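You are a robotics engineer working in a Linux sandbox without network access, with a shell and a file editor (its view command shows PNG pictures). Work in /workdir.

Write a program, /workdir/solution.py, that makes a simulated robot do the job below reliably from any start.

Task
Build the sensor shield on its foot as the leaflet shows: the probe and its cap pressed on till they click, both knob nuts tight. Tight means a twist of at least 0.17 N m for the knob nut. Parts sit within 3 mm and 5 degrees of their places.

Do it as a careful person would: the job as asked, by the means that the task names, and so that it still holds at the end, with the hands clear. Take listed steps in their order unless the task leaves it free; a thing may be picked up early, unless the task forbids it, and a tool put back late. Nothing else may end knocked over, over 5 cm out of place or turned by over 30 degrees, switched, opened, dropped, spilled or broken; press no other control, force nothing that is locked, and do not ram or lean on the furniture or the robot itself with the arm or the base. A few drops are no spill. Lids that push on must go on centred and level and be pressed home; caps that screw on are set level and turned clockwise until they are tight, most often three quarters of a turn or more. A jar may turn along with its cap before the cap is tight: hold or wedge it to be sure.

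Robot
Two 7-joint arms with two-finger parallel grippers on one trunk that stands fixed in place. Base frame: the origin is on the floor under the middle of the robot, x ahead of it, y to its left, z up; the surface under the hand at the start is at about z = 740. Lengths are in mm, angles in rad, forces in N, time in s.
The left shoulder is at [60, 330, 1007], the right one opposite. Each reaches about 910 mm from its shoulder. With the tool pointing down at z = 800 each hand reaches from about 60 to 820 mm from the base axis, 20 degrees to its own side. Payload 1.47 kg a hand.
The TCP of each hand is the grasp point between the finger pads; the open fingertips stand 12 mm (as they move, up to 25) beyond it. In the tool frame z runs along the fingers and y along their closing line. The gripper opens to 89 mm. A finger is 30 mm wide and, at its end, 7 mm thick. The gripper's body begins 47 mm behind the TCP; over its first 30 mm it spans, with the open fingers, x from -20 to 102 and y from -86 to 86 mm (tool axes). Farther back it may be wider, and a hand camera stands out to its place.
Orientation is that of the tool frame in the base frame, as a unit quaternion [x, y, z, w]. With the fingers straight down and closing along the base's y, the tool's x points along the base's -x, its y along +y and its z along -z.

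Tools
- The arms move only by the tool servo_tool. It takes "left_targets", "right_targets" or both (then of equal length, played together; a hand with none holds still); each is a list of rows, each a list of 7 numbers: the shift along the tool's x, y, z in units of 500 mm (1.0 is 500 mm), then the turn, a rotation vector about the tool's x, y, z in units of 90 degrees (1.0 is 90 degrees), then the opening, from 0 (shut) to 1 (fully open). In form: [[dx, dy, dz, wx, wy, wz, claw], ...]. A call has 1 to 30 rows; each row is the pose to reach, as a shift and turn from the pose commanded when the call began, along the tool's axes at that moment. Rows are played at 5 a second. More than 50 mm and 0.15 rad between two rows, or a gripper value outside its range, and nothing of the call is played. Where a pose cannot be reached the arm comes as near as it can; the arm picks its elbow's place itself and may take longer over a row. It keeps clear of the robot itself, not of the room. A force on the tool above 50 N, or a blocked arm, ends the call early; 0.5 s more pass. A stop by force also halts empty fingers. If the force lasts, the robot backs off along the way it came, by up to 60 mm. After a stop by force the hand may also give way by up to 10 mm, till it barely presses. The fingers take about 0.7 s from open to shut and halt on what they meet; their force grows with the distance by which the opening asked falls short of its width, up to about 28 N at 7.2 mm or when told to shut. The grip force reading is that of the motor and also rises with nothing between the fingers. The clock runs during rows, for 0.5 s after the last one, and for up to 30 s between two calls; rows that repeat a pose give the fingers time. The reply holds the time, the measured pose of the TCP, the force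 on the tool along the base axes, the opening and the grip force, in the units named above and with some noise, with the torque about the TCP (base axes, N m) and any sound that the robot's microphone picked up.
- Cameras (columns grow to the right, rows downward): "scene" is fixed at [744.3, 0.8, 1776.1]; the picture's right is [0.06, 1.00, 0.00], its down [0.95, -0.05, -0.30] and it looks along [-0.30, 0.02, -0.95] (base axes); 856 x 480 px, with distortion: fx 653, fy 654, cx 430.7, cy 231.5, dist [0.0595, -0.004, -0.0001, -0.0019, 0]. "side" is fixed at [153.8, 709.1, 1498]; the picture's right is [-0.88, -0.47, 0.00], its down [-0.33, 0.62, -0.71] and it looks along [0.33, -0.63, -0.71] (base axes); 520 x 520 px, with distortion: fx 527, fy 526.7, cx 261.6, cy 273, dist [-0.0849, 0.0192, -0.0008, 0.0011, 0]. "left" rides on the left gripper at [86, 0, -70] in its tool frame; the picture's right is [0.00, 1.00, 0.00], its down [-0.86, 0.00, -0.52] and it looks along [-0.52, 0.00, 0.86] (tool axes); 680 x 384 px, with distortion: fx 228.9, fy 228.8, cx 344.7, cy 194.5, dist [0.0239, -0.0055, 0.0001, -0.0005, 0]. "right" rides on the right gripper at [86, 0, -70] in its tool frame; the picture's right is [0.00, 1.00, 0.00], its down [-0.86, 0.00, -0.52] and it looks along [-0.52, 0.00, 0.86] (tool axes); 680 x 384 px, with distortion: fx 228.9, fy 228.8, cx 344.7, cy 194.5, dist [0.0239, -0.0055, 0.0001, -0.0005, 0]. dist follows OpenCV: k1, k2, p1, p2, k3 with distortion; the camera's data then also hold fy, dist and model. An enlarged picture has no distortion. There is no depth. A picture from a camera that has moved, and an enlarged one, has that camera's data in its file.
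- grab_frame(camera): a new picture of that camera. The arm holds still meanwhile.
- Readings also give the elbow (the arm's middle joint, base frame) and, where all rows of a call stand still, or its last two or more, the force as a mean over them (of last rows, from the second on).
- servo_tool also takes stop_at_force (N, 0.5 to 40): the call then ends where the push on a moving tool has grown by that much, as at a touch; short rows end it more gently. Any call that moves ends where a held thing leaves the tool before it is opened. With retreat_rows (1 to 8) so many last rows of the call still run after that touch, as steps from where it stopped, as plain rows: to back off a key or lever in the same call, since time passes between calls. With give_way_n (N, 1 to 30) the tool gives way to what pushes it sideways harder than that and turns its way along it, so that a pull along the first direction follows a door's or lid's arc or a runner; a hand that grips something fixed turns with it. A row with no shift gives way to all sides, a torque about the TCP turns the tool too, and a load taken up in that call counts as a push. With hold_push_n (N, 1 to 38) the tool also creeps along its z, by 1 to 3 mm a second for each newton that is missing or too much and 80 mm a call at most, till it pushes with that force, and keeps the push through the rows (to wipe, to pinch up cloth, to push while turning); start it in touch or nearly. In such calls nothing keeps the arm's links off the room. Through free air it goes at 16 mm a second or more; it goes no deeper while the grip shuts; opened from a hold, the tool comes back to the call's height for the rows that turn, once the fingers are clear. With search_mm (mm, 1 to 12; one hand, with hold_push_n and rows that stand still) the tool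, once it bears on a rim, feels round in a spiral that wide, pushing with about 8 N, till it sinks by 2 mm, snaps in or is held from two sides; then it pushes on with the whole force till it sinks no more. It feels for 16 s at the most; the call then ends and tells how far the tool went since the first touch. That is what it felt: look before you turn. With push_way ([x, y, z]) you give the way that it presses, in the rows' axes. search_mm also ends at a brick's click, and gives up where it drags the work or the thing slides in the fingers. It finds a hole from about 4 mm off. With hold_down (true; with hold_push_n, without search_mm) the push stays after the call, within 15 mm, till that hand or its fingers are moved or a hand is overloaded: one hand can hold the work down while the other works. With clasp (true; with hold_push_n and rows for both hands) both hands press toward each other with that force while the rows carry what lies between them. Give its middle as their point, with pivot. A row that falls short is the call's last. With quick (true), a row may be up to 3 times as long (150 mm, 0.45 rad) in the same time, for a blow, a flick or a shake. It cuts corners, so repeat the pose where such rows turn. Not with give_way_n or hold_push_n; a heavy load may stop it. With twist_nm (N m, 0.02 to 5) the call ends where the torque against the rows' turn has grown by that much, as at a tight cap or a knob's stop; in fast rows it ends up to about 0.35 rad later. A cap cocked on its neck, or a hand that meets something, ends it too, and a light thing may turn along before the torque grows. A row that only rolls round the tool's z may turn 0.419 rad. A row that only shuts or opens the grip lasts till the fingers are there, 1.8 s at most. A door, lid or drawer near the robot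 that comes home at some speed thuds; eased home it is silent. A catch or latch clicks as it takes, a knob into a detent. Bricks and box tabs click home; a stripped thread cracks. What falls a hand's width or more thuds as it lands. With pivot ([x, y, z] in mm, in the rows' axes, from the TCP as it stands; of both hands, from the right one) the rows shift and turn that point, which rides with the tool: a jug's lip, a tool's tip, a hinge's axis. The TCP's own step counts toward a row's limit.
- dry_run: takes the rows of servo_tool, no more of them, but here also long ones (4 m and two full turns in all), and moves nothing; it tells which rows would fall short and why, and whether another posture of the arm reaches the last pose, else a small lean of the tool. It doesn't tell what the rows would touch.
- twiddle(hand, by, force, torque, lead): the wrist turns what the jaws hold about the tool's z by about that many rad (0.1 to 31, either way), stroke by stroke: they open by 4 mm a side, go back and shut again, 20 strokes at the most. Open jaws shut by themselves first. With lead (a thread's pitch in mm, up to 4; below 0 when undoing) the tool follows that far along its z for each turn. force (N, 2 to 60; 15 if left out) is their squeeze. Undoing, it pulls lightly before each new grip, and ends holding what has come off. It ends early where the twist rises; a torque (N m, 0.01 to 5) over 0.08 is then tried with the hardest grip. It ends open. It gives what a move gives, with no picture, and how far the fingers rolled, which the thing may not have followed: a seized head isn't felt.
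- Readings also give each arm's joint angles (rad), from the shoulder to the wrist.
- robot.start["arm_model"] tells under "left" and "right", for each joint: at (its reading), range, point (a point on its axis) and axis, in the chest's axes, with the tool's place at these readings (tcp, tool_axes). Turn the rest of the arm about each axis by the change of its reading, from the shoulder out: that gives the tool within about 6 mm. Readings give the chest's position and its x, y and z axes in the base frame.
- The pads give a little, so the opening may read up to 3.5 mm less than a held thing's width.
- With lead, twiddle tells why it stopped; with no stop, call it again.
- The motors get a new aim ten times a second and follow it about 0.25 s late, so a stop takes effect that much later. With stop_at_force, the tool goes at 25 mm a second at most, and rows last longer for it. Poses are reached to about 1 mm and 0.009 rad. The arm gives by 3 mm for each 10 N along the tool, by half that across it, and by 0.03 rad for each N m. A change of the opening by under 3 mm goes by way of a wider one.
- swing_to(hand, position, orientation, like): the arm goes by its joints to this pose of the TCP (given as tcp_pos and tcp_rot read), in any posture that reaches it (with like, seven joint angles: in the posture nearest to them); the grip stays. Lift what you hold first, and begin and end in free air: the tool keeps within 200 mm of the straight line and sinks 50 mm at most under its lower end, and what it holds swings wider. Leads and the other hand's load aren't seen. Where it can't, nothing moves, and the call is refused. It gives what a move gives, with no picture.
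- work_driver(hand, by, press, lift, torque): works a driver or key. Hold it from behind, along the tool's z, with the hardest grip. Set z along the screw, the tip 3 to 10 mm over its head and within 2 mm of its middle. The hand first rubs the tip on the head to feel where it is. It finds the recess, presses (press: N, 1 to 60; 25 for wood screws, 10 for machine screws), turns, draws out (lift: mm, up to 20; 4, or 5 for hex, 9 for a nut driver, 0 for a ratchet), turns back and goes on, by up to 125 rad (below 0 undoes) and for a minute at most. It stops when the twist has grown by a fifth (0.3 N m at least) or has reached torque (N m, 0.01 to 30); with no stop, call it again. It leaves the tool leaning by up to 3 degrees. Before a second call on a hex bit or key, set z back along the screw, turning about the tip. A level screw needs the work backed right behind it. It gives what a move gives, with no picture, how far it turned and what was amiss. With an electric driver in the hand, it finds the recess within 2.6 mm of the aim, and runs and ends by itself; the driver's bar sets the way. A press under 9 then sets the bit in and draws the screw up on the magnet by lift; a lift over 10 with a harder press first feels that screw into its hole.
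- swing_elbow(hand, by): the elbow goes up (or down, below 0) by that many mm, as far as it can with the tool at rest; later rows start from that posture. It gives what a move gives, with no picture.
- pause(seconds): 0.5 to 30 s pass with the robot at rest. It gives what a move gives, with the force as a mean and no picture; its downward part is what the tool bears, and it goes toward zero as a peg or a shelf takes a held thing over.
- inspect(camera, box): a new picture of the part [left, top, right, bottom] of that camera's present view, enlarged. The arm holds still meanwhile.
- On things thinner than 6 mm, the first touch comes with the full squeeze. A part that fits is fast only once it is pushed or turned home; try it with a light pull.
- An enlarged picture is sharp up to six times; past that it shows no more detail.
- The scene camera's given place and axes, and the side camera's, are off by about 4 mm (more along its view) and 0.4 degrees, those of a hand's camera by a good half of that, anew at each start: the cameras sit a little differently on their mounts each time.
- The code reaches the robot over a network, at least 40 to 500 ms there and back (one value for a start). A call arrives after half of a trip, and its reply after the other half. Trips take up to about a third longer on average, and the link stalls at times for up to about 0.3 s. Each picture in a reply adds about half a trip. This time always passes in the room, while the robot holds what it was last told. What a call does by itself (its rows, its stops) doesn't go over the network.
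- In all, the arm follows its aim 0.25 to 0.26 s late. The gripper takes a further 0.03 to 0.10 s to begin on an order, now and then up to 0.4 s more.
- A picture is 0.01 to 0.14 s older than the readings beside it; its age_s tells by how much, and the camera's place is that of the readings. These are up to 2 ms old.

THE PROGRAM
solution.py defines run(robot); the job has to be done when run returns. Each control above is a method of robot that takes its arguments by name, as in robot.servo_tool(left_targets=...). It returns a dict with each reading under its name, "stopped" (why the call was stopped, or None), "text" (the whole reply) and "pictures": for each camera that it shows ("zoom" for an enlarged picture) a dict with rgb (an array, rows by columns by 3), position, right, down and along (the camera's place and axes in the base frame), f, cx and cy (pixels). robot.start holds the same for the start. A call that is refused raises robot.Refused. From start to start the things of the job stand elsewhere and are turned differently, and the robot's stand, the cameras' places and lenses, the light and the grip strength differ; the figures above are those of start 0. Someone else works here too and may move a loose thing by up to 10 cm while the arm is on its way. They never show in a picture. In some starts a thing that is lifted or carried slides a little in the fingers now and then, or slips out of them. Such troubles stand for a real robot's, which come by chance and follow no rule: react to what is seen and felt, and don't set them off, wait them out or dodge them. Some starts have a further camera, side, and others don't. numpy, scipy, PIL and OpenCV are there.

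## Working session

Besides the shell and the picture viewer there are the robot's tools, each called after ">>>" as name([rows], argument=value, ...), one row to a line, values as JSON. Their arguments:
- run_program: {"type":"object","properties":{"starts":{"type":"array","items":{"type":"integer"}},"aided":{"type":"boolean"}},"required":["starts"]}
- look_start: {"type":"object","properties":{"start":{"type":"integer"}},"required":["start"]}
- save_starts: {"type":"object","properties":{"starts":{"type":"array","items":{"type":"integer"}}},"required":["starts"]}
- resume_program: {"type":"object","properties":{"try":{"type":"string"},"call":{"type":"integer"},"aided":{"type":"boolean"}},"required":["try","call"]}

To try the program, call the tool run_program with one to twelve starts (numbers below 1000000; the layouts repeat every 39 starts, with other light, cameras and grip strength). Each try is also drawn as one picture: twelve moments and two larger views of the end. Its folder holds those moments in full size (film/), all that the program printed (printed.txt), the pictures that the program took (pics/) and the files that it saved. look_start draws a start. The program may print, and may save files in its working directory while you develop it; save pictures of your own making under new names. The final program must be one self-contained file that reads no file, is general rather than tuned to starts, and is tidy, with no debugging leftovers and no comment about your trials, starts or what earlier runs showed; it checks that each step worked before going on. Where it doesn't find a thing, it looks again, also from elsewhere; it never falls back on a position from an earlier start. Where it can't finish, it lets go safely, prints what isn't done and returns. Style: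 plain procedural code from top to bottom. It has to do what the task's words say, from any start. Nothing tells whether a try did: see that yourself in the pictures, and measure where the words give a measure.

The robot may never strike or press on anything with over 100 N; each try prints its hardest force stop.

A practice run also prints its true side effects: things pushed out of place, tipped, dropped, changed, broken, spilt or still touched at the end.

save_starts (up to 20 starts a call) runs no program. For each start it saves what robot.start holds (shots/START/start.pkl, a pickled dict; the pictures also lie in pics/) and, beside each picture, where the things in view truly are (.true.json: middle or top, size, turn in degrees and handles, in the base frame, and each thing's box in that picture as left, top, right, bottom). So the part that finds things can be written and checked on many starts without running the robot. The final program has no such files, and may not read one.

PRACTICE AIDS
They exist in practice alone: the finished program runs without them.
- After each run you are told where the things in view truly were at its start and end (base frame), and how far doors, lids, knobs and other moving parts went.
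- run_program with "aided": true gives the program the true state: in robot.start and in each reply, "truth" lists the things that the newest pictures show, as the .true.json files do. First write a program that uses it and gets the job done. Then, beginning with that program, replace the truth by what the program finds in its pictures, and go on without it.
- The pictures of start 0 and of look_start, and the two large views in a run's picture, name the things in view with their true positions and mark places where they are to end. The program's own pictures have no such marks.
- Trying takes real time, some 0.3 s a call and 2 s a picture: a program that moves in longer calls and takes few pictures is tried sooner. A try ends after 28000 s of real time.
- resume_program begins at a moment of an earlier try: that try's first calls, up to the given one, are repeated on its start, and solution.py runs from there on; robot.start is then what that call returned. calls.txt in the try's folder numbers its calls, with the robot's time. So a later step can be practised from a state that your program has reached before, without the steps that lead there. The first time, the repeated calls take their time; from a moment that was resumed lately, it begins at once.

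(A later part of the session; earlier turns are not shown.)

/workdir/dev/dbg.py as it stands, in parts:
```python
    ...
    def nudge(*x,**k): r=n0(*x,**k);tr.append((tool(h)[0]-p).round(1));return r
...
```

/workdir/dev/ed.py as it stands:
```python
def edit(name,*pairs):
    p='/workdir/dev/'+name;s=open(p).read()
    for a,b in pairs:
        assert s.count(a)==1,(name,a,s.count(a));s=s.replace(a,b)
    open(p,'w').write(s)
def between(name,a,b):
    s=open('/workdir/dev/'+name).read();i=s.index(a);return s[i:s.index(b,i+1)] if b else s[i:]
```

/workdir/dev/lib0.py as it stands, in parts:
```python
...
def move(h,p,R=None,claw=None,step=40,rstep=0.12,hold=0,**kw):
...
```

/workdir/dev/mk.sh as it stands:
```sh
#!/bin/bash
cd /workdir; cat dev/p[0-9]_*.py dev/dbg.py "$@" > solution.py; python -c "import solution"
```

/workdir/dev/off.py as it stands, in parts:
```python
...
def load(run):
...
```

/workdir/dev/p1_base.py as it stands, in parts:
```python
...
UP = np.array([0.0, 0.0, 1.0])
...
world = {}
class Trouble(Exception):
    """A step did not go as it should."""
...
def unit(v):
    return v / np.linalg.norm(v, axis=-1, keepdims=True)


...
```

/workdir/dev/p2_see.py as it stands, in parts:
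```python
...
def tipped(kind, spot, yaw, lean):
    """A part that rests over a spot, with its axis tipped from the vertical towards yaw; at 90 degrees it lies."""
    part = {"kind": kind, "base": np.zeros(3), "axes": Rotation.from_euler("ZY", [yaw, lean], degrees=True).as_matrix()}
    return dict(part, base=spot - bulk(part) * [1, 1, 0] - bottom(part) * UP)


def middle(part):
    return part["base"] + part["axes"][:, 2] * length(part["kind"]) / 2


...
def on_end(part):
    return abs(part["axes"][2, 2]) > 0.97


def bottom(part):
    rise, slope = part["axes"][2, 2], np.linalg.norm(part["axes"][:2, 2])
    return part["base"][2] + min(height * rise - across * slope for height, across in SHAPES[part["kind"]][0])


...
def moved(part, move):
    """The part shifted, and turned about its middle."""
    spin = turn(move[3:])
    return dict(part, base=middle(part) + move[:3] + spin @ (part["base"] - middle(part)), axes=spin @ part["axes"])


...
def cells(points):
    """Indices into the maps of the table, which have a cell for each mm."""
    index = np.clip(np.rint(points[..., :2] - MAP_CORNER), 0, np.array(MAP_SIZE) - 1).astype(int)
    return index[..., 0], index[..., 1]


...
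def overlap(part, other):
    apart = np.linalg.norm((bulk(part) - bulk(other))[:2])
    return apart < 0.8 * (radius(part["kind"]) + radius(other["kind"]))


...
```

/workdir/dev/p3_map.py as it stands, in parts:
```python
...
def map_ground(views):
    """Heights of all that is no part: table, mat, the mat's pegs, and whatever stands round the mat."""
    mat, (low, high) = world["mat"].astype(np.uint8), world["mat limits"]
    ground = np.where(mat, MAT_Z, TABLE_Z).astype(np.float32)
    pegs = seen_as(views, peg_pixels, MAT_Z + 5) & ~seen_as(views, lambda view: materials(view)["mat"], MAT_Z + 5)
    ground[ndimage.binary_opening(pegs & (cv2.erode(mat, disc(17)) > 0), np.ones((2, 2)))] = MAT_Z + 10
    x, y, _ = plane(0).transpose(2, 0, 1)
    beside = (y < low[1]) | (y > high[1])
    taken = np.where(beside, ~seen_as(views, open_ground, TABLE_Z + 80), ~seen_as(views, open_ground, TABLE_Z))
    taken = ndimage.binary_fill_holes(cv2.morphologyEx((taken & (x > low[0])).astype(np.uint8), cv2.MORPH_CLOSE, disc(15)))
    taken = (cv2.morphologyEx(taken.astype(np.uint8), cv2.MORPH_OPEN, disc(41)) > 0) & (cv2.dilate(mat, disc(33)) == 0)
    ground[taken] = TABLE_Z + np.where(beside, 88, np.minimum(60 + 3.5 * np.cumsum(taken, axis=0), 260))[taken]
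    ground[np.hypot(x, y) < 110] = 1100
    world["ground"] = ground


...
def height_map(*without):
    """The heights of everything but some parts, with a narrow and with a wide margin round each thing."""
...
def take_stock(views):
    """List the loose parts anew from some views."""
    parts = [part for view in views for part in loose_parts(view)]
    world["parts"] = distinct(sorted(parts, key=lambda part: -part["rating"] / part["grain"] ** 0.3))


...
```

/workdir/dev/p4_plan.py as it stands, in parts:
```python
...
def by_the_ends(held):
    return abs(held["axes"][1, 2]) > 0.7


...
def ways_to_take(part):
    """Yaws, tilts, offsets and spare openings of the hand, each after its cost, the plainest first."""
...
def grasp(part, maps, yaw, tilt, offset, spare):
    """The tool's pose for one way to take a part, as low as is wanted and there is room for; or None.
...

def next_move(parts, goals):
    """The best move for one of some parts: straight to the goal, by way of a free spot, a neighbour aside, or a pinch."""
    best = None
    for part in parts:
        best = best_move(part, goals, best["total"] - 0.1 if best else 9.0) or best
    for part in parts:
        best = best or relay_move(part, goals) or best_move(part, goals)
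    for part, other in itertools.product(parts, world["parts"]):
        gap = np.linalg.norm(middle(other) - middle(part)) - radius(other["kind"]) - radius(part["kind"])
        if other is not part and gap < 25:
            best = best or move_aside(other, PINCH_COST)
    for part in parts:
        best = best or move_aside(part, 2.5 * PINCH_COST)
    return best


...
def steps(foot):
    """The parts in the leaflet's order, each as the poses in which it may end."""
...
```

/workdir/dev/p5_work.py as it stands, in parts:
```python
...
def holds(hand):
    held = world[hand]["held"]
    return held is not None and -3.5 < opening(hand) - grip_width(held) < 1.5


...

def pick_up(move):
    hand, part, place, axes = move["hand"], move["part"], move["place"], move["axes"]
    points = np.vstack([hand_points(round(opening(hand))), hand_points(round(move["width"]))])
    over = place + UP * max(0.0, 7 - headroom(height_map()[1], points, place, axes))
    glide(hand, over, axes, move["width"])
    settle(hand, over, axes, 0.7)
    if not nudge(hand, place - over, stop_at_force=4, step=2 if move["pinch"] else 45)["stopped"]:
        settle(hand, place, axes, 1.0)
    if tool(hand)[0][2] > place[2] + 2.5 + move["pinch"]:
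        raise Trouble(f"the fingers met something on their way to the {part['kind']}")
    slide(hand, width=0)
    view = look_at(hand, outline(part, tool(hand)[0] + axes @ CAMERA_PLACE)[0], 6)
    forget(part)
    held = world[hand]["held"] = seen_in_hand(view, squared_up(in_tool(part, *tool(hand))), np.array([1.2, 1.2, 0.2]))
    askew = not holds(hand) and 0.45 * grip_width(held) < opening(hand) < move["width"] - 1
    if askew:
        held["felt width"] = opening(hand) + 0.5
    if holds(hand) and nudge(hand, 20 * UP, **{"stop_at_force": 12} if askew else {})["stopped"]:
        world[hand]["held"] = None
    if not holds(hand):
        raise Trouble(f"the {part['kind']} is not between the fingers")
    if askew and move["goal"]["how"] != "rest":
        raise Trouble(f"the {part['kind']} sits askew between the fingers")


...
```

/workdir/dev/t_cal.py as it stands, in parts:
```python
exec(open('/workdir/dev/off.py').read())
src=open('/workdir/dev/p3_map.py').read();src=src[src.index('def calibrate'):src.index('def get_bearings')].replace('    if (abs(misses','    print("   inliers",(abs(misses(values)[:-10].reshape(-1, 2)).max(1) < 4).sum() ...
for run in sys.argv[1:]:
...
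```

>>> run_program(starts=[24], aided=true)

```text
start 24: the program ran to its end; ended at 162 s after 73 calls; force stops 0; side effects: none; picture: runs/024_start24/film.png
truly, at the start (base frame, mm): shield spacer middle [337.0, -203.0, 748.0], turned 124.0 degrees; shield spacer middle [334.0, -239.0, 748.0], turned -80.0 degrees; louvre ring middle [435.0, 235.0, 763.0], turned -90.0 degrees; shield spacer middle [325.0, -145.0, 748.0], turned -29.0 degrees; shield spacer middle [641.0, -338.0, 746.0], turned 180.0 degrees; louvre ring middle [435.0, 385.0, 763.0], turned -90.0 degrees; shield spacer middle [490.0, -103.0, 759.0], turned 50.0 degrees; shield spacer middle [322.0, -276.0, 748.0], turned -20.0 degrees; louvre ring middle [585.0, 235.0, 763.0], turned -90.0 degrees; shield spacer middle [437.0, -111.0, 759.0], turned -152.0 degrees; shield spacer middle [489.0, -67.0, 759.0], turned 10.0 degrees; louvre ring middle [585.0, 385.0, 763.0], turned -90.0 degrees; shield spacer middle [385.0, -149.0, 759.0], turned 2.0 degrees; shield spacer middle [502.0, -321.0, 759.0], turned -168.0 degrees; shield roof middle [580.0, -100.0, 764.0], turned -90.0 degrees; temperature probe middle [325.0, -16.0, 748.0], turned -93.0 degrees
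truly, at the end (base frame, mm): shield spacer middle [337.0, -203.0, 748.0], turned 124.0 degrees; shield spacer middle [334.0, -239.0, 748.0], turned -80.0 degrees; louvre ring middle [435.0, 235.0, 763.0], turned -90.0 degrees; shield spacer middle [325.0, -145.0, 748.0], turned -29.0 degrees; shield spacer middle [656.0, -338.0, 746.0], turned 0.0 degrees; louvre ring middle [435.0, 385.0, 763.0], turned -90.0 degrees; shield spacer middle [490.0, -103.0, 759.0], turned 50.0 degrees; shield spacer middle [322.0, -276.0, 748.0], turned -20.0 degrees; louvre ring middle [585.0, 235.0, 763.0], turned -90.0 degrees; shield spacer middle [437.0, -111.0, 759.0], turned -152.0 degrees; shield spacer middle [489.0, -67.0, 759.0], turned 10.0 degrees; louvre ring middle [585.0, 385.0, 763.0], turned -90.0 degrees; shield spacer middle [385.0, -149.0, 759.0], turned 2.0 degrees; shield spacer middle [502.0, -321.0, 759.0], turned -168.0 degrees; shield roof middle [580.0, -100.0, 764.0], turned -90.0 degrees; temperature probe middle [325.0, -16.0, 748.0], turned -93.0 degrees
```

```bash
cd /workdir; for s in 24; do echo == $s; sed -n '/^get_bearings/,$p' runs/024_start$s/o.txt | grep -v "^settle\|^take_stock\|^get_b\|^route" | cut -c1-220; done
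```

```text
== 24
SEEN spacerL90 [ 640.6 -337.3  747. ] 0.42 ['spacerL90 [ 640.6 -337.3  747. ] 0.42'] [[641.0, -338.0, 746.0]]
   > down<_run<run [126.7, 49] [ 640.9 -323.6  777.4] F [-0.7, -1.0, 0.6] T [-0.01, -0.01, 0.01] w 23.5 row 11: FORCE {}
DOWN [ 640.88 -323.62  777.42] 23.5
SHUT [ 640.98 -323.62  778.52] 0.0 [0.8, -0.1, 3.1]
   > _run<run<<module> [129.6, 52] [ 641.1 -323.3  782.7] F [0.9, -0.2, 0.1] T [-0.03, 0.0, 0.03] w 0.0 row 3: the held thing left the tool {}
LIFT 0.0
SEEN spacerL90 [ 639.8 -337.3  747. ] 0.40 ['spacerL90 [ 639.8 -337.3  747. ] 0.40'] [[641.0, -338.0, 746.0]]
   > down<_run<run [145.9, 61] [ 639.6 -322.5  776.4] F [0.2, 0.4, 0.2] T [0.0, -0.03, -0.01] w 23.9 row 12: FORCE {}
DOWN [ 639.59 -322.48  776.39] 23.9
DRAG [ 654.59 -323.08  778.29] 15.1 [-0.9, -0.7, 2.2]
DRAG [ 669.79 -322.48  777.49] 14.7 [0.3, -1.1, 1.2]
DRAG [ 684.09 -322.98  776.49] 14.7 [-0.2, -0.8, -0.3]
DRAG [ 699.59 -322.78  777.19] 14.7 [0.1, 0.0, 0.2]
SEEN spacerL180 [ 691.9 -336.2  747. ] 0.01 ['spacerL90 [ 655.3 -337.2  747. ] 0.41'] [[656.0, -338.0, 746.0]]
real 182 sim [161.8, 73]
```

```bash
cd /workdir && python - <<'EOF'
exec(open('/workdir/dev/ed.py').read())
edit('p3_map.py',('beside = (y < low[1]) | (y > high[1])','beside = (y < low[1] - 16) | (y > high[1] + 16)'))
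edit('p4_plan.py',('def next_move(','''def way_out(part):
    """The direction in which a lying part has least far to roll till the fingers have room to take it."""
    across, maps = unit(np.cross(UP, part["axes"][:, 2])), height_map(part)
    for distance, side in itertools.product(range(15, 240, 15), (1, -1)):
        there = moved(part, np.r_[side * distance * across, 0, 0, 0])
        takes = (grasp(there, maps, *way) for cost, *way in ways_to_take(there) if cost < 3)
        if maps[0][cells(middle(there))] < bottom(part) + 3 and any(take and not take["pinch"] for take in takes):
            return side * across
    raise Trouble(f"the {part['kind']} is hemmed in")


def next_move('''))
edit('p5_work.py',('def pick_up(','''def roll_out(hand, part):
    """Sweep the fingertips over a lying part that they cannot get hold of, to roll it towards more room."""
    way = way_out(part)
    nudge(hand, 12 * UP, width=15, rest=3)
    if not nudge(hand, -25 * way, stop_at_force=5)["stopped"]:
        nudge(hand, -14.5 * UP, stop_at_force=3, step=2)
        nudge(hand, 75 * way, stop_at_force=12, step=4)


def pick_up('''),
('''    if not holds(hand):
        raise Trouble(f"the {part['kind']} is not between the fingers")
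''','''    if not holds(hand):
        if move["pinch"] and not on_end(part) and not by_the_ends(held):
            roll_out(hand, part)
        raise Trouble(f"the {part['kind']} is not between the fingers")
'''))
EOF
cat > /tmp/t.py <<'EOF'
exec(open('/workdir/dev/off.py').read())
ims=[]
for run in ['024_start24','023_start35','022_start30','022_start6','020_start26','020_start8','020_start12','020_start38']:
    V=load('runs/'+run);sv=[v for v in V if v['tag']=='overview'][:6];old=world['ground'].copy();world['built']=world['built'][:1];map_ground(sv)
    ims.append(np.vstack([cv2.applyColorMap(np.clip((h[200:900:2,300:1400:2][::-1,::-1]-735),0,255).astype(np.uint8),cv2.COLORMAP_TURBO)[:,330:] for h in (old,world['ground'])]))
    if run.endswith('24'):
        take_stock(sv);p=[p for p in world['parts'] if p['kind']=='spacer' and not on_end(p)][0];p=tipped('spacer',np.array([640.6,-337.3,740]),90,90);p['rating']=.4
        world['parts']=[q for q in world['parts'] if not overlap(p,q)]+[p];t=time.time()
        m=next_move([p],steps(world['built'][0])[2][1]);print(m and (m['place'],m['total'],m['pinch'],m['axes'][:,0]),time.time()-t);print(way_out(p),time.time()-t)
cv2.imwrite('m.png',cv2.resize(np.hstack(ims),None,fx=.75,fy=.75,interpolation=cv2.INTER_NEAREST))
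EOF
python /tmp/t.py
```

```text
(array([ 640.6, -321.3,  774.6]), np.float64(22.63145740048737), True, array([0., 1., 0.])) 83.76991057395935
[ 1. -0. -0.] 84.87483406066895
```

View /workdir/m.png

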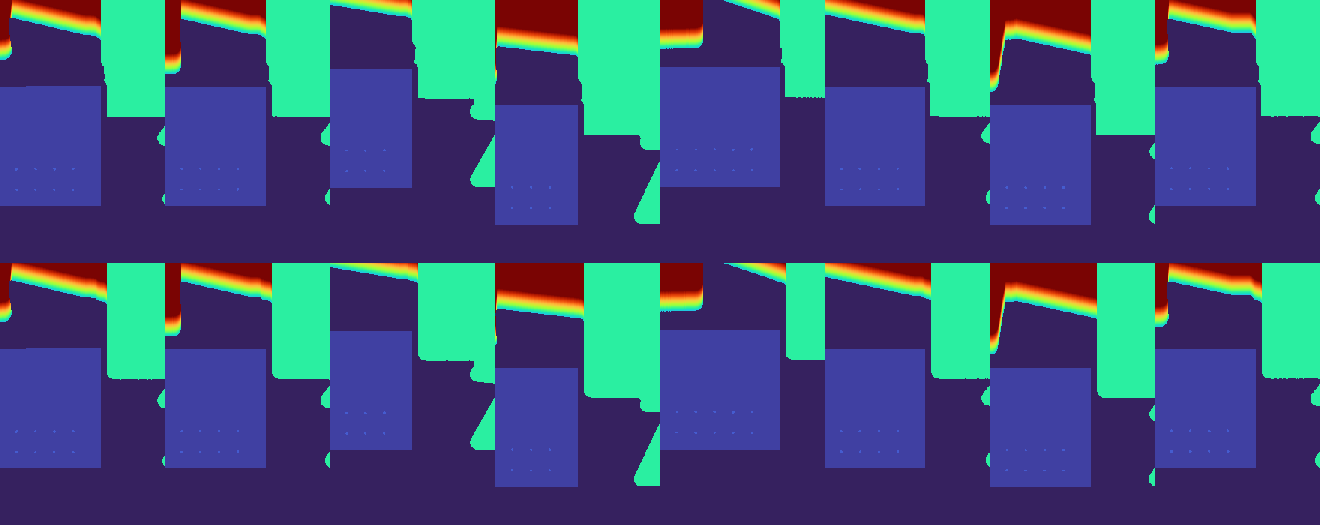

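```bash
cd /workdir && dev/mk.sh
```

```text
(no output)
```

>>> run_program(starts=[52,54,58,59,61,62,63,64,72,73,74,75], aided=true)

```text
start 52: the program ran to its end; ended at 1393 s after 735 calls; force stops 0; side effects: none; picture: runs/025_start52/film.png
truly, at the start (base frame, mm): shield spacer middle [339.0, 144.0, 748.0], turned 70.0 degrees; shield spacer middle [511.0, -223.0, 759.0], turned -32.0 degrees; louvre ring middle [435.0, 235.0, 763.0], turned -90.0 degrees; shield spacer middle [324.0, 26.0, 748.0], turned 104.0 degrees; shield spacer middle [682.0, -293.0, 748.0], turned 11.0 degrees; louvre ring middle [435.0, 385.0, 763.0], turned -90.0 degrees; shield spacer middle [330.0, -328.0, 748.0], turned 36.0 degrees; shield spacer middle [393.0, -70.0, 759.0], turned 18.0 degrees; louvre ring middle [585.0, 235.0, 763.0], turned -90.0 degrees; shield spacer middle [555.0, -19.0, 759.0], turned -61.0 degrees; shield spacer middle [486.0, -70.0, 759.0], turned -26.0 degrees; louvre ring middle [585.0, 385.0, 763.0], turned -90.0 degrees; shield spacer middle [380.0, -342.0, 746.0], turned 0.0 degrees; shield spacer middle [337.0, -213.0, 746.0], turned -106.0 degrees; shield roof middle [580.0, -100.0, 764.0], turned -90.0 degrees; temperature probe middle [439.0, -49.0, 775.0], turned 14.0 degrees
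truly, at the end (base frame, mm): shield spacer middle [531.0, 33.0, 812.0], turned 144.0 degrees; shield spacer middle [532.0, 107.0, 793.0], turned 32.0 degrees; louvre ring middle [531.0, 71.0, 783.0], turned -91.0 degrees; shield spacer middle [531.0, 34.0, 793.0], turned 22.0 degrees; shield spacer middle [531.0, 34.0, 849.0], turned 5.0 degrees; louvre ring middle [531.0, 71.0, 838.0], turned -91.0 degrees; shield spacer middle [531.0, 107.0, 812.0], turned 106.0 degrees; shield spacer middle [532.0, 108.0, 830.0], turned 10.0 degrees; louvre ring middle [532.0, 71.0, 802.0], turned -91.0 degrees; shield spacer middle [532.0, 107.0, 775.0], turned -94.0 degrees; shield spacer middle [531.0, 34.0, 775.0], turned -53.0 degrees; louvre ring middle [531.0, 70.0, 820.0], turned -91.0 degrees; shield spacer middle [531.0, 34.0, 830.0], turned 11.0 degrees; shield spacer middle [532.0, 107.0, 849.0], turned 148.0 degrees; shield roof middle [532.0, 71.0, 858.0], turned -91.0 degrees; temperature probe middle [532.0, 70.0, 791.0], turned -54.0 degrees
Trying the probe again: the right hand did not get to [566.  71. 965.].
Trying a spacer of level 5 again: the spacer has shifted too far in the fingers.
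The sensor shield is built.

start 54: the program ran to its end; ended at 1371 s after 699 calls; force stops 0; side effects: none; picture: runs/025_start54/film.png
truly, at the start (base frame, mm): shield spacer middle [276.0, -249.0, 748.0], turned 73.0 degrees; shield spacer middle [541.0, -191.0, 759.0], turned -25.0 degrees; louvre ring middle [385.0, 285.0, 763.0], turned -90.0 degrees; shield spacer middle [430.0, 35.0, 759.0], turned -90.0 degrees; shield spacer middle [451.0, -294.0, 748.0], turned 3.0 degrees; louvre ring middle [385.0, 435.0, 763.0], turned -90.0 degrees; shield spacer middle [637.0, -161.0, 748.0], turned -81.0 degrees; shield spacer middle [330.0, -3.0, 759.0], turned -147.0 degrees; louvre ring middle [535.0, 285.0, 763.0], turned -90.0 degrees; shield spacer middle [411.0, -303.0, 748.0], turned 146.0 degrees; shield spacer middle [285.0, -222.0, 746.0], turned -90.0 degrees; louvre ring middle [535.0, 435.0, 763.0], turned -90.0 degrees; shield spacer middle [414.0, -94.0, 759.0], turned -104.0 degrees; shield spacer middle [444.0, -21.0, 759.0], turned 75.0 degrees; shield roof middle [530.0, -50.0, 764.0], turned -90.0 degrees; temperature probe middle [274.0, 11.0, 764.0], turned -159.0 degrees
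truly, at the end (base frame, mm): shield spacer middle [480.0, 84.0, 812.0], turned 60.0 degrees; shield spacer middle [481.0, 158.0, 793.0], turned 44.0 degrees; louvre ring middle [481.0, 122.0, 783.0], turned -91.0 degrees; shield spacer middle [480.0, 85.0, 775.0], turned -99.0 degrees; shield spacer middle [480.0, 85.0, 830.0], turned 2.0 degrees; louvre ring middle [481.0, 122.0, 838.0], turned -91.0 degrees; shield spacer middle [480.0, 85.0, 849.0], turned -74.0 degrees; shield spacer middle [481.0, 158.0, 830.0], turned -89.0 degrees; louvre ring middle [481.0, 121.0, 820.0], turned -91.0 degrees; shield spacer middle [481.0, 85.0, 793.0], turned 146.0 degrees; shield spacer middle [481.0, 159.0, 849.0], turned 159.0 degrees; louvre ring middle [480.0, 121.0, 802.0], turned -91.0 degrees; shield spacer middle [481.0, 158.0, 812.0], turned -43.0 degrees; shield spacer middle [482.0, 159.0, 775.0], turned 26.0 degrees; shield roof middle [481.0, 122.0, 858.0], turned -91.0 degrees; temperature probe middle [481.0, 122.0, 791.0], turned 125.0 degrees
Trying the cap again: the cap is not between the fingers.
Trying a spacer of level 5 again: the left hand did not get to [556. 177. 936.].
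The sensor shield is built.

start 58: the program ran to its end; ended at 1421 s after 724 calls; force stops 0; side effects: none; picture: runs/025_start58/film.png
truly, at the start (base frame, mm): shield spacer middle [583.0, -80.0, 746.0], turned 89.0 degrees; shield spacer middle [409.0, -236.0, 759.0], turned 75.0 degrees; louvre ring middle [299.0, 278.0, 763.0], turned 169.0 degrees; shield spacer middle [334.0, -26.0, 759.0], turned 148.0 degrees; shield spacer middle [224.0, 133.0, 746.0], turned 80.0 degrees; louvre ring middle [335.0, 435.0, 763.0], turned -90.0 degrees; shield spacer middle [562.0, -20.0, 759.0], turned -70.0 degrees; shield spacer middle [242.0, -122.0, 746.0], turned 89.0 degrees; louvre ring middle [485.0, 285.0, 763.0], turned -90.0 degrees; shield spacer middle [342.0, -266.0, 759.0], turned -72.0 degrees; shield spacer middle [230.0, 0.0, 748.0], turned 60.0 degrees; louvre ring middle [485.0, 435.0, 763.0], turned -90.0 degrees; shield spacer middle [260.0, -301.0, 748.0], turned 44.0 degrees; shield spacer middle [408.0, -291.0, 748.0], turned -124.0 degrees; shield roof middle [480.0, -50.0, 764.0], turned -90.0 degrees; temperature probe middle [226.0, 73.0, 748.0], turned -90.0 degrees
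truly, at the end (base frame, mm): shield spacer middle [429.0, 85.0, 849.0], turned 155.0 degrees; shield spacer middle [431.0, 157.0, 775.0], turned 118.0 degrees; louvre ring middle [429.0, 121.0, 783.0], turned 89.0 degrees; shield spacer middle [431.0, 158.0, 793.0], turned -179.0 degrees; shield spacer middle [431.0, 158.0, 830.0], turned 21.0 degrees; louvre ring middle [430.0, 120.0, 838.0], turned -91.0 degrees; shield spacer middle [429.0, 85.0, 793.0], turned -96.0 degrees; shield spacer middle [431.0, 158.0, 849.0], turned -155.0 degrees; louvre ring middle [429.0, 120.0, 820.0], turned -91.0 degrees; shield spacer middle [430.0, 85.0, 812.0], turned -6.0 degrees; shield spacer middle [430.0, 85.0, 775.0], turned 26.0 degrees; louvre ring middle [429.0, 121.0, 802.0], turned -91.0 degrees; shield spacer middle [430.0, 158.0, 812.0], turned 27.0 degrees; shield spacer middle [429.0, 85.0, 830.0], turned -116.0 degrees; shield roof middle [430.0, 122.0, 858.0], turned -91.0 degrees; temperature probe middle [430.0, 121.0, 791.0], turned 20.0 degrees
The sensor shield is built.

start 59: the program ran to its end; ended at 1456 s after 684 calls; force stops 0; side effects: none; picture: runs/025_start59/film.png
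truly, at the start (base frame, mm): shield spacer middle [569.0, -387.0, 748.0], turned 13.0 degrees; shield spacer middle [732.0, -217.0, 748.0], turned -109.0 degrees; louvre ring middle [485.0, 185.0, 763.0], turned -90.0 degrees; shield spacer middle [491.0, 8.0, 759.0], turned -134.0 degrees; shield spacer middle [668.0, 32.0, 759.0], turned 101.0 degrees; louvre ring middle [485.0, 335.0, 763.0], turned -90.0 degrees; shield spacer middle [386.0, -28.0, 748.0], turned -127.0 degrees; shield spacer middle [730.0, -297.0, 748.0], turned 115.0 degrees; louvre ring middle [635.0, 185.0, 763.0], turned -90.0 degrees; shield spacer middle [471.0, -147.0, 759.0], turned 158.0 degrees; shield spacer middle [548.0, -130.0, 759.0], turned -146.0 degrees; louvre ring middle [635.0, 335.0, 763.0], turned -90.0 degrees; shield spacer middle [433.0, -400.0, 746.0], turned 7.0 degrees; shield spacer middle [436.0, -117.0, 759.0], turned 100.0 degrees; shield roof middle [630.0, -150.0, 764.0], turned -90.0 degrees; temperature probe middle [531.0, -65.0, 775.0], turned -119.0 degrees
truly, at the end (base frame, mm): shield spacer middle [582.0, 58.0, 849.0], turned 24.0 degrees; shield spacer middle [581.0, 57.0, 830.0], turned -51.0 degrees; louvre ring middle [580.0, 21.0, 783.0], turned -91.0 degrees; shield spacer middle [582.0, 58.0, 793.0], turned -178.0 degrees; shield spacer middle [580.0, -16.0, 793.0], turned 162.0 degrees; louvre ring middle [580.0, 20.0, 838.0], turned -92.0 degrees; shield spacer middle [579.0, -16.0, 812.0], turned -54.0 degrees; shield spacer middle [580.0, -16.0, 830.0], turned -174.0 degrees; louvre ring middle [580.0, 21.0, 802.0], turned -91.0 degrees; shield spacer middle [580.0, -16.0, 775.0], turned -135.0 degrees; shield spacer middle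 [582.0, 58.0, 775.0], turned -132.0 degrees; louvre ring middle [581.0, 22.0, 820.0], turned -93.0 degrees; shield spacer middle [580.0, -15.0, 849.0], turned 63.0 degrees; shield spacer middle [581.0, 57.0, 812.0], turned 115.0 degrees; shield roof middle [581.0, 21.0, 858.0], turned -91.0 degrees; temperature probe middle [581.0, 21.0, 791.0], turned 180.0 degrees
Trying a spacer of level 4 again: the spacer is not between the fingers.
The sensor shield is built.

start 61: the program ran to its end; ended at 1303 s after 702 calls; force stops 0; side effects: none; picture: runs/025_start61/film.png
truly, at the start (base frame, mm): shield spacer middle [701.0, -10.0, 759.0], turned 52.0 degrees; shield spacer middle [564.0, 150.0, 759.0], turned -175.0 degrees; louvre ring middle [426.0, 200.0, 763.0], turned 3.0 degrees; shield spacer middle [691.0, 65.0, 759.0], turned 132.0 degrees; shield spacer middle [428.0, -104.0, 759.0], turned 159.0 degrees; louvre ring middle [485.0, 385.0, 763.0], turned -90.0 degrees; shield spacer middle [514.0, -84.0, 759.0], turned -175.0 degrees; shield spacer middle [757.0, -186.0, 748.0], turned -167.0 degrees; louvre ring middle [635.0, 235.0, 763.0], turned -90.0 degrees; shield spacer middle [409.0, -56.0, 759.0], turned -84.0 degrees; shield spacer middle [484.0, -312.0, 759.0], turned -172.0 degrees; louvre ring middle [635.0, 385.0, 763.0], turned -90.0 degrees; shield spacer middle [378.0, -48.0, 748.0], turned 126.0 degrees; shield spacer middle [612.0, -320.0, 759.0], turned -12.0 degrees; shield roof middle [630.0, -100.0, 764.0], turned -90.0 degrees; temperature probe middle [483.0, 2.0, 775.0], turned 36.0 degrees
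truly, at the end (base frame, mm): shield spacer middle [581.0, 35.0, 830.0], turned 100.0 degrees; shield spacer middle [581.0, 35.0, 849.0], turned 173.0 degrees; louvre ring middle [582.0, 72.0, 783.0], turned -92.0 degrees; shield spacer middle [581.0, 35.0, 812.0], turned 142.0 degrees; shield spacer middle [582.0, 108.0, 830.0], turned -145.0 degrees; louvre ring middle [582.0, 71.0, 838.0], turned -91.0 degrees; shield spacer middle [581.0, 35.0, 775.0], turned 167.0 degrees; shield spacer middle [583.0, 109.0, 775.0], turned -174.0 degrees; louvre ring middle [582.0, 71.0, 820.0], turned -92.0 degrees; shield spacer middle [582.0, 108.0, 812.0], turned -55.0 degrees; shield spacer middle [583.0, 109.0, 849.0], turned 142.0 degrees; louvre ring middle [581.0, 71.0, 802.0], turned -91.0 degrees; shield spacer middle [581.0, 34.0, 793.0], turned 44.0 degrees; shield spacer middle [583.0, 108.0, 793.0], turned -15.0 degrees; shield roof middle [581.0, 73.0, 858.0], turned -92.0 degrees; temperature probe middle [582.0, 72.0, 791.0], turned 5.0 degrees
The sensor shield is built.

start 62: the program ran to its end; ended at 1778 s after 840 calls; force stops 0; side effects: none; picture: runs/025_start62/film.png
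truly, at the start (base frame, mm): shield spacer middle [337.0, 31.0, 748.0], turned 172.0 degrees; shield spacer middle [336.0, 248.0, 748.0], turned -83.0 degrees; louvre ring middle [435.0, 285.0, 763.0], turned -90.0 degrees; shield spacer middle [327.0, -204.0, 746.0], turned 93.0 degrees; shield spacer middle [387.0, -48.0, 759.0], turned 82.0 degrees; louvre ring middle [435.0, 435.0, 763.0], turned -90.0 degrees; shield spacer middle [701.0, -195.0, 748.0], turned 138.0 degrees; shield spacer middle [549.0, -273.0, 759.0], turned -106.0 degrees; louvre ring middle [585.0, 285.0, 763.0], turned -90.0 degrees; shield spacer middle [644.0, 37.0, 759.0], turned 32.0 degrees; shield spacer middle [442.0, 40.0, 759.0], turned -41.0 degrees; louvre ring middle [585.0, 435.0, 763.0], turned -90.0 degrees; shield spacer middle [464.0, -66.0, 759.0], turned -11.0 degrees; shield spacer middle [592.0, -222.0, 759.0], turned -111.0 degrees; shield roof middle [580.0, -50.0, 764.0], turned -90.0 degrees; temperature probe middle [426.0, 180.0, 775.0], turned -164.0 degrees
truly, at the end (base frame, mm): shield spacer middle [530.0, 158.0, 830.0], turned 167.0 degrees; shield spacer middle [530.0, 85.0, 830.0], turned -77.0 degrees; louvre ring middle [529.0, 121.0, 838.0], turned -90.0 degrees; shield spacer middle [530.0, 158.0, 849.0], turned 24.0 degrees; shield spacer middle [530.0, 85.0, 849.0], turned -173.0 degrees; louvre ring middle [530.0, 122.0, 820.0], turned -90.0 degrees; shield spacer middle [530.0, 158.0, 793.0], turned -157.0 degrees; shield spacer middle [530.0, 85.0, 793.0], turned -33.0 degrees; louvre ring middle [530.0, 121.0, 783.0], turned -89.0 degrees; shield spacer middle [530.0, 159.0, 775.0], turned 13.0 degrees; shield spacer middle [531.0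, 84.0, 775.0], turned -63.0 degrees; louvre ring middle [530.0, 120.0, 802.0], turned -90.0 degrees; shield spacer middle [530.0, 85.0, 812.0], turned -41.0 degrees; shield spacer middle [530.0, 158.0, 812.0], turned -85.0 degrees; shield roof middle [530.0, 122.0, 858.0], turned -91.0 degrees; temperature probe middle [530.0, 121.0, 791.0], turned -178.0 degrees
Trying the cap again: the cap is not between the fingers.
The sensor shield is built.

start 63: the program ran to its end; ended at 2478 s after 1123 calls; force stops 0; side effects: none; picture: runs/025_start63/film.png
truly, at the start (base frame, mm): shield spacer middle [337.0, -203.0, 748.0], turned 124.0 degrees; shield spacer middle [334.0, -239.0, 748.0], turned -80.0 degrees; louvre ring middle [435.0, 235.0, 763.0], turned -90.0 degrees; shield spacer middle [325.0, -145.0, 748.0], turned -29.0 degrees; shield spacer middle [641.0, -338.0, 746.0], turned 180.0 degrees; louvre ring middle [435.0, 385.0, 763.0], turned -90.0 degrees; shield spacer middle [490.0, -103.0, 759.0], turned 50.0 degrees; shield spacer middle [322.0, -276.0, 748.0], turned -20.0 degrees; louvre ring middle [585.0, 235.0, 763.0], turned -90.0 degrees; shield spacer middle [437.0, -111.0, 759.0], turned -152.0 degrees; shield spacer middle [489.0, -67.0, 759.0], turned 10.0 degrees; louvre ring middle [585.0, 385.0, 763.0], turned -90.0 degrees; shield spacer middle [385.0, -149.0, 759.0], turned 2.0 degrees; shield spacer middle [502.0, -321.0, 759.0], turned -168.0 degrees; shield roof middle [580.0, -100.0, 764.0], turned -90.0 degrees; temperature probe middle [325.0, -16.0, 748.0], turned -93.0 degrees
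truly, at the end (base frame, mm): shield spacer middle [532.0, 110.0, 849.0], turned 113.0 degrees; shield spacer middle [527.0, 36.0, 830.0], turned -25.0 degrees; louvre ring middle [531.0, 74.0, 820.0], turned -93.0 degrees; shield spacer middle [531.0, 110.0, 775.0], turned 41.0 degrees; shield spacer middle [527.0, 37.0, 849.0], turned -115.0 degrees; louvre ring middle [529.0, 73.0, 838.0], turned -94.0 degrees; shield spacer middle [527.0, 37.0, 775.0], turned 42.0 degrees; shield spacer middle [527.0, 36.0, 793.0], turned 24.0 degrees; louvre ring middle [531.0, 73.0, 783.0], turned -93.0 degrees; shield spacer middle [532.0, 110.0, 830.0], turned 102.0 degrees; shield spacer middle [532.0, 110.0, 793.0], turned 27.0 degrees; louvre ring middle [530.0, 73.0, 802.0], turned -94.0 degrees; shield spacer middle [527.0, 37.0, 812.0], turned -58.0 degrees; shield spacer middle [531.0, 110.0, 812.0], turned -151.0 degrees; shield roof middle [530.0, 74.0, 858.0], turned -93.0 degrees; temperature probe middle [530.0, 73.0, 791.0], turned 74.0 degrees
Trying a spacer of level 5 again: the spacer is not between the fingers.
Trying a spacer of level 5 again: the spacer is not between the fingers.
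Trying a spacer of level 5 again: the spacer does not go over the rod.
The sensor shield is built.

start 64: the program ran to its end; ended at 1698 s after 907 calls; force stops 0; side effects: none; picture: runs/025_start64/film.png
truly, at the start (base frame, mm): shield spacer middle [237.0, 251.0, 748.0], turned 27.0 degrees; shield spacer middle [562.0, 53.0, 759.0], turned -68.0 degrees; louvre ring middle [335.0, 285.0, 763.0], turned -90.0 degrees; shield spacer middle [380.0, -83.0, 759.0], turned 8.0 degrees; shield spacer middle [593.0, -214.0, 748.0], turned -107.0 degrees; louvre ring middle [335.0, 435.0, 763.0], turned -90.0 degrees; shield spacer middle [238.0, 162.0, 748.0], turned 19.0 degrees; shield spacer middle [371.0, -270.0, 759.0], turned -16.0 degrees; louvre ring middle [485.0, 285.0, 763.0], turned -90.0 degrees; shield spacer middle [240.0, -72.0, 746.0], turned -89.0 degrees; shield spacer middle [426.0, -272.0, 759.0], turned 112.0 degrees; louvre ring middle [485.0, 435.0, 763.0], turned -90.0 degrees; shield spacer middle [397.0, -37.0, 759.0], turned 93.0 degrees; shield spacer middle [228.0, -185.0, 748.0], turned -11.0 degrees; shield roof middle [480.0, -50.0, 764.0], turned -90.0 degrees; temperature probe middle [522.0, 51.0, 775.0], turned 8.0 degrees
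truly, at the end (base frame, mm): shield spacer middle [431.0, 84.0, 830.0], turned 18.0 degrees; shield spacer middle [433.0, 157.0, 793.0], turned -83.0 degrees; louvre ring middle [432.0, 120.0, 783.0], turned -91.0 degrees; shield spacer middle [431.0, 84.0, 775.0], turned 45.0 degrees; shield spacer middle [432.0, 158.0, 830.0], turned -114.0 degrees; louvre ring middle [431.0, 120.0, 838.0], turned -91.0 degrees; shield spacer middle [432.0, 157.0, 849.0], turned -71.0 degrees; shield spacer middle [431.0, 84.0, 812.0], turned 30.0 degrees; louvre ring middle [430.0, 120.0, 820.0], turned -91.0 degrees; shield spacer middle [430.0, 84.0, 849.0], turned -39.0 degrees; shield spacer middle [432.0, 84.0, 793.0], turned 172.0 degrees; louvre ring middle [432.0, 120.0, 802.0], turned -91.0 degrees; shield spacer middle [432.0, 157.0, 775.0], turned 146.0 degrees; shield spacer middle [432.0, 157.0, 812.0], turned 39.0 degrees; shield roof middle [431.0, 121.0, 858.0], turned -91.0 degrees; temperature probe middle [431.0, 121.0, 791.0], turned 7.0 degrees
Trying a knob nut again: swing_to was refused: it found no way there; nothing moved.
Trying a knob nut again: swing_to was refused: it found no way there; nothing moved.
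Trying a knob nut again: swing_to was refused: it found no way there; nothing moved.
Trying a knob nut again: swing_to was refused: it found no way there; nothing moved.
Trying a knob nut again: swing_to was refused: it found no way there; nothing moved.
The sensor shield is built.

start 72: the program ran to its end; ended at 1426 s after 731 calls; force stops 0; side effects: none; picture: runs/025_start72/film.png
truly, at the start (base frame, mm): shield spacer middle [298.0, -392.0, 748.0], turned 19.0 degrees; shield spacer middle [543.0, -22.0, 759.0], turned 161.0 degrees; louvre ring middle [346.0, 174.0, 763.0], turned 100.0 degrees; shield spacer middle [326.0, -190.0, 759.0], turned -53.0 degrees; shield spacer middle [523.0, -368.0, 759.0], turned 175.0 degrees; louvre ring middle [335.0, 335.0, 763.0], turned -90.0 degrees; shield spacer middle [227.0, -274.0, 746.0], turned -82.0 degrees; shield spacer middle [333.0, 59.0, 759.0], turned -155.0 degrees; louvre ring middle [485.0, 185.0, 763.0], turned -90.0 degrees; shield spacer middle [234.0, -342.0, 748.0], turned 147.0 degrees; shield spacer middle [356.0, -93.0, 759.0], turned -19.0 degrees; louvre ring middle [485.0, 335.0, 763.0], turned -90.0 degrees; shield spacer middle [233.0, -180.0, 748.0], turned 150.0 degrees; shield spacer middle [225.0, -236.0, 746.0], turned 87.0 degrees; shield roof middle [456.0, -124.0, 764.0], turned -104.0 degrees; temperature probe middle [231.0, -4.0, 764.0], turned 96.0 degrees
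truly, at the end (base frame, mm): shield spacer middle [429.0, -15.0, 812.0], turned 21.0 degrees; shield spacer middle [431.0, 59.0, 775.0], turned 135.0 degrees; louvre ring middle [429.0, 22.0, 783.0], turned 89.0 degrees; shield spacer middle [429.0, -15.0, 775.0], turned -80.0 degrees; shield spacer middle [431.0, 60.0, 793.0], turned 170.0 degrees; louvre ring middle [430.0, 21.0, 820.0], turned -91.0 degrees; shield spacer middle [431.0, 60.0, 849.0], turned -114.0 degrees; shield spacer middle [430.0, -14.0, 793.0], turned 150.0 degrees; louvre ring middle [431.0, 23.0, 802.0], turned -92.0 degrees; shield spacer middle [429.0, -14.0, 830.0], turned 156.0 degrees; shield spacer middle [430.0, 59.0, 830.0], turned 20.0 degrees; louvre ring middle [430.0, 21.0, 838.0], turned -91.0 degrees; shield spacer middle [430.0, 59.0, 812.0], turned -112.0 degrees; shield spacer middle [429.0, -14.0, 849.0], turned 0.0 degrees; shield roof middle [430.0, 23.0, 858.0], turned -92.0 degrees; temperature probe middle [430.0, 22.0, 791.0], turned 35.0 degrees
Choosing another way to the spacer: swing_to was refused: it found no way there; nothing moved.
Choosing another way to the spacer: swing_to was refused: it found no way there; nothing moved.
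The sensor shield is built.

start 73: the program ran to its end; ended at 1650 s after 808 calls; force stops 0; side effects: none; picture: runs/025_start73/film.png
truly, at the start (base frame, mm): shield spacer middle [329.0, -83.0, 748.0], turned -51.0 degrees; shield spacer middle [325.0, 143.0, 748.0], turned 133.0 degrees; louvre ring middle [435.0, 235.0, 763.0], turned -90.0 degrees; shield spacer middle [413.0, -55.0, 759.0], turned -61.0 degrees; shield spacer middle [682.0, -77.0, 746.0], turned -88.0 degrees; louvre ring middle [435.0, 385.0, 763.0], turned -90.0 degrees; shield spacer middle [336.0, 5.0, 746.0], turned -93.0 degrees; shield spacer middle [332.0, 41.0, 748.0], turned -129.0 degrees; louvre ring middle [564.0, 237.0, 763.0], turned 180.0 degrees; shield spacer middle [562.0, -15.0, 759.0], turned 120.0 degrees; shield spacer middle [385.0, -339.0, 746.0], turned 176.0 degrees; louvre ring middle [585.0, 385.0, 763.0], turned -90.0 degrees; shield spacer middle [534.0, -352.0, 746.0], turned -132.0 degrees; shield spacer middle [325.0, -255.0, 746.0], turned 84.0 degrees; shield roof middle [580.0, -100.0, 764.0], turned -90.0 degrees; temperature probe middle [621.0, 64.0, 775.0], turned 29.0 degrees
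truly, at the end (base frame, mm): shield spacer middle [527.0, 106.0, 793.0], turned -130.0 degrees; shield spacer middle [527.0, 33.0, 775.0], turned 71.0 degrees; louvre ring middle [528.0, 70.0, 783.0], turned -91.0 degrees; shield spacer middle [527.0, 33.0, 793.0], turned -120.0 degrees; shield spacer middle [527.0, 33.0, 849.0], turned -84.0 degrees; louvre ring middle [527.0, 70.0, 820.0], turned -91.0 degrees; shield spacer middle [527.0, 106.0, 830.0], turned 141.0 degrees; shield spacer middle [527.0, 107.0, 812.0], turned -66.0 degrees; louvre ring middle [527.0, 69.0, 838.0], turned 89.0 degrees; shield spacer middle [527.0, 107.0, 775.0], turned 127.0 degrees; shield spacer middle [527.0, 33.0, 830.0], turned -129.0 degrees; louvre ring middle [527.0, 70.0, 802.0], turned -91.0 degrees; shield spacer middle [527.0, 106.0, 849.0], turned -11.0 degrees; shield spacer middle [526.0, 33.0, 812.0], turned 67.0 degrees; shield roof middle [528.0, 70.0, 858.0], turned -91.0 degrees; temperature probe middle [527.0, 69.0, 791.0], turned 28.0 degrees
Trying the cap again: the cap is not between the fingers.
The sensor shield is built.

start 74: the program ran to its end; ended at 2346 s after 888 calls; force stops 0; side effects: none; picture: runs/025_start74/film.png
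truly, at the start (base frame, mm): shield spacer middle [436.0, 44.0, 759.0], turned -173.0 degrees; shield spacer middle [643.0, 24.0, 759.0], turned -74.0 degrees; louvre ring middle [435.0, 235.0, 763.0], turned -90.0 degrees; shield spacer middle [415.0, -324.0, 759.0], turned 120.0 degrees; shield spacer middle [574.0, -320.0, 759.0], turned 12.0 degrees; louvre ring middle [435.0, 385.0, 763.0], turned -90.0 degrees; shield spacer middle [342.0, -164.0, 748.0], turned -125.0 degrees; shield spacer middle [339.0, 33.0, 748.0], turned 22.0 degrees; louvre ring middle [585.0, 235.0, 763.0], turned -90.0 degrees; shield spacer middle [339.0, -210.0, 748.0], turned 22.0 degrees; shield spacer middle [440.0, 89.0, 759.0], turned 178.0 degrees; louvre ring middle [585.0, 385.0, 763.0], turned -90.0 degrees; shield spacer middle [340.0, -62.0, 746.0], turned 92.0 degrees; shield spacer middle [483.0, -345.0, 748.0], turned 30.0 degrees; shield roof middle [569.0, -77.0, 764.0], turned -174.0 degrees; temperature probe middle [447.0, 13.0, 775.0], turned -6.0 degrees
truly, at the end (base frame, mm): shield spacer middle [531.0, 108.0, 775.0], turned 174.0 degrees; shield spacer middle [530.0, 34.0, 793.0], turned -106.0 degrees; louvre ring middle [530.0, 71.0, 783.0], turned -90.0 degrees; shield spacer middle [530.0, 107.0, 811.0], turned 110.0 degrees; shield spacer middle [530.0, 107.0, 793.0], turned 37.0 degrees; louvre ring middle [531.0, 70.0, 838.0], turned -90.0 degrees; shield spacer middle [530.0, 107.0, 848.0], turned -31.0 degrees; shield spacer middle [530.0, 34.0, 830.0], turned 98.0 degrees; louvre ring middle [530.0, 70.0, 820.0], turned -90.0 degrees; shield spacer middle [531.0, 33.0, 811.0], turned 112.0 degrees; shield spacer middle [530.0, 33.0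, 775.0], turned 146.0 degrees; louvre ring middle [531.0, 70.0, 801.0], turned -90.0 degrees; shield spacer middle [531.0, 33.0, 848.0], turned 141.0 degrees; shield spacer middle [531.0, 107.0, 830.0], turned 26.0 degrees; shield roof middle [530.0, 70.0, 857.0], turned -90.0 degrees; temperature probe middle [530.0, 71.0, 791.0], turned -21.0 degrees
Trying a knob nut again: the nut does not run down.
Trying again: no nut is found that a hand can take.
Trying again: no nut is found that a hand can take.
Stopped: no nut is found that a hand can take.
Not done: a knob nut, a knob nut, the tightening of the nuts.

start 75: the program ran to its end; ended at 1450 s after 877 calls; force stops 0; side effects: none; picture: runs/025_start75/film.png
truly, at the start (base frame, mm): shield spacer middle [330.0, -101.0, 748.0], turned 14.0 degrees; shield spacer middle [499.0, -239.0, 748.0], turned -113.0 degrees; louvre ring middle [435.0, 335.0, 763.0], turned -90.0 degrees; shield spacer middle [332.0, 151.0, 748.0], turned -178.0 degrees; shield spacer middle [442.0, 93.0, 759.0], turned 142.0 degrees; louvre ring middle [435.0, 485.0, 763.0], turned -90.0 degrees; shield spacer middle [483.0, 65.0, 759.0], turned -152.0 degrees; shield spacer middle [642.0, 229.0, 759.0], turned 154.0 degrees; louvre ring middle [585.0, 335.0, 763.0], turned -90.0 degrees; shield spacer middle [692.0, -161.0, 748.0], turned -180.0 degrees; shield spacer middle [509.0, -168.0, 759.0], turned 100.0 degrees; louvre ring middle [585.0, 485.0, 763.0], turned -90.0 degrees; shield spacer middle [353.0, -238.0, 746.0], turned 86.0 degrees; shield spacer middle [450.0, -239.0, 746.0], turned 180.0 degrees; shield roof middle [580.0, 0.0, 764.0], turned -90.0 degrees; temperature probe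 middle [491.0, 9.0, 775.0], turned 89.0 degrees
truly, at the end (base frame, mm): shield spacer middle [496.0, 92.0, 812.0], turned 159.0 degrees; shield spacer middle [559.0, 58.0, 830.0], turned -51.0 degrees; louvre ring middle [529.0, 75.0, 820.0], turned -29.0 degrees; shield spacer middle [560.0, 58.0, 812.0], turned -63.0 degrees; shield spacer middle [495.0, 92.0, 775.0], turned 175.0 degrees; louvre ring middle [527.0, 75.0, 838.0], turned -29.0 degrees; shield spacer middle [560.0, 57.0, 775.0], turned -54.0 degrees; shield spacer middle [494.0, 93.0, 793.0], turned -140.0 degrees; louvre ring middle [526.0, 75.0, 802.0], turned -29.0 degrees; shield spacer middle [495.0, 93.0, 830.0], turned -118.0 degrees; shield spacer middle [560.0, 58.0, 793.0], turned -131.0 degrees; louvre ring middle [528.0, 74.0, 783.0], turned -29.0 degrees; shield spacer middle [560.0, 58.0, 849.0], turned 175.0 degrees; shield spacer middle [495.0, 93.0, 849.0], turned 42.0 degrees; shield roof middle [527.0, 76.0, 858.0], turned -29.0 degrees; temperature probe middle [527.0, 75.0, 791.0], turned 120.0 degrees
The sensor shield is built.
```

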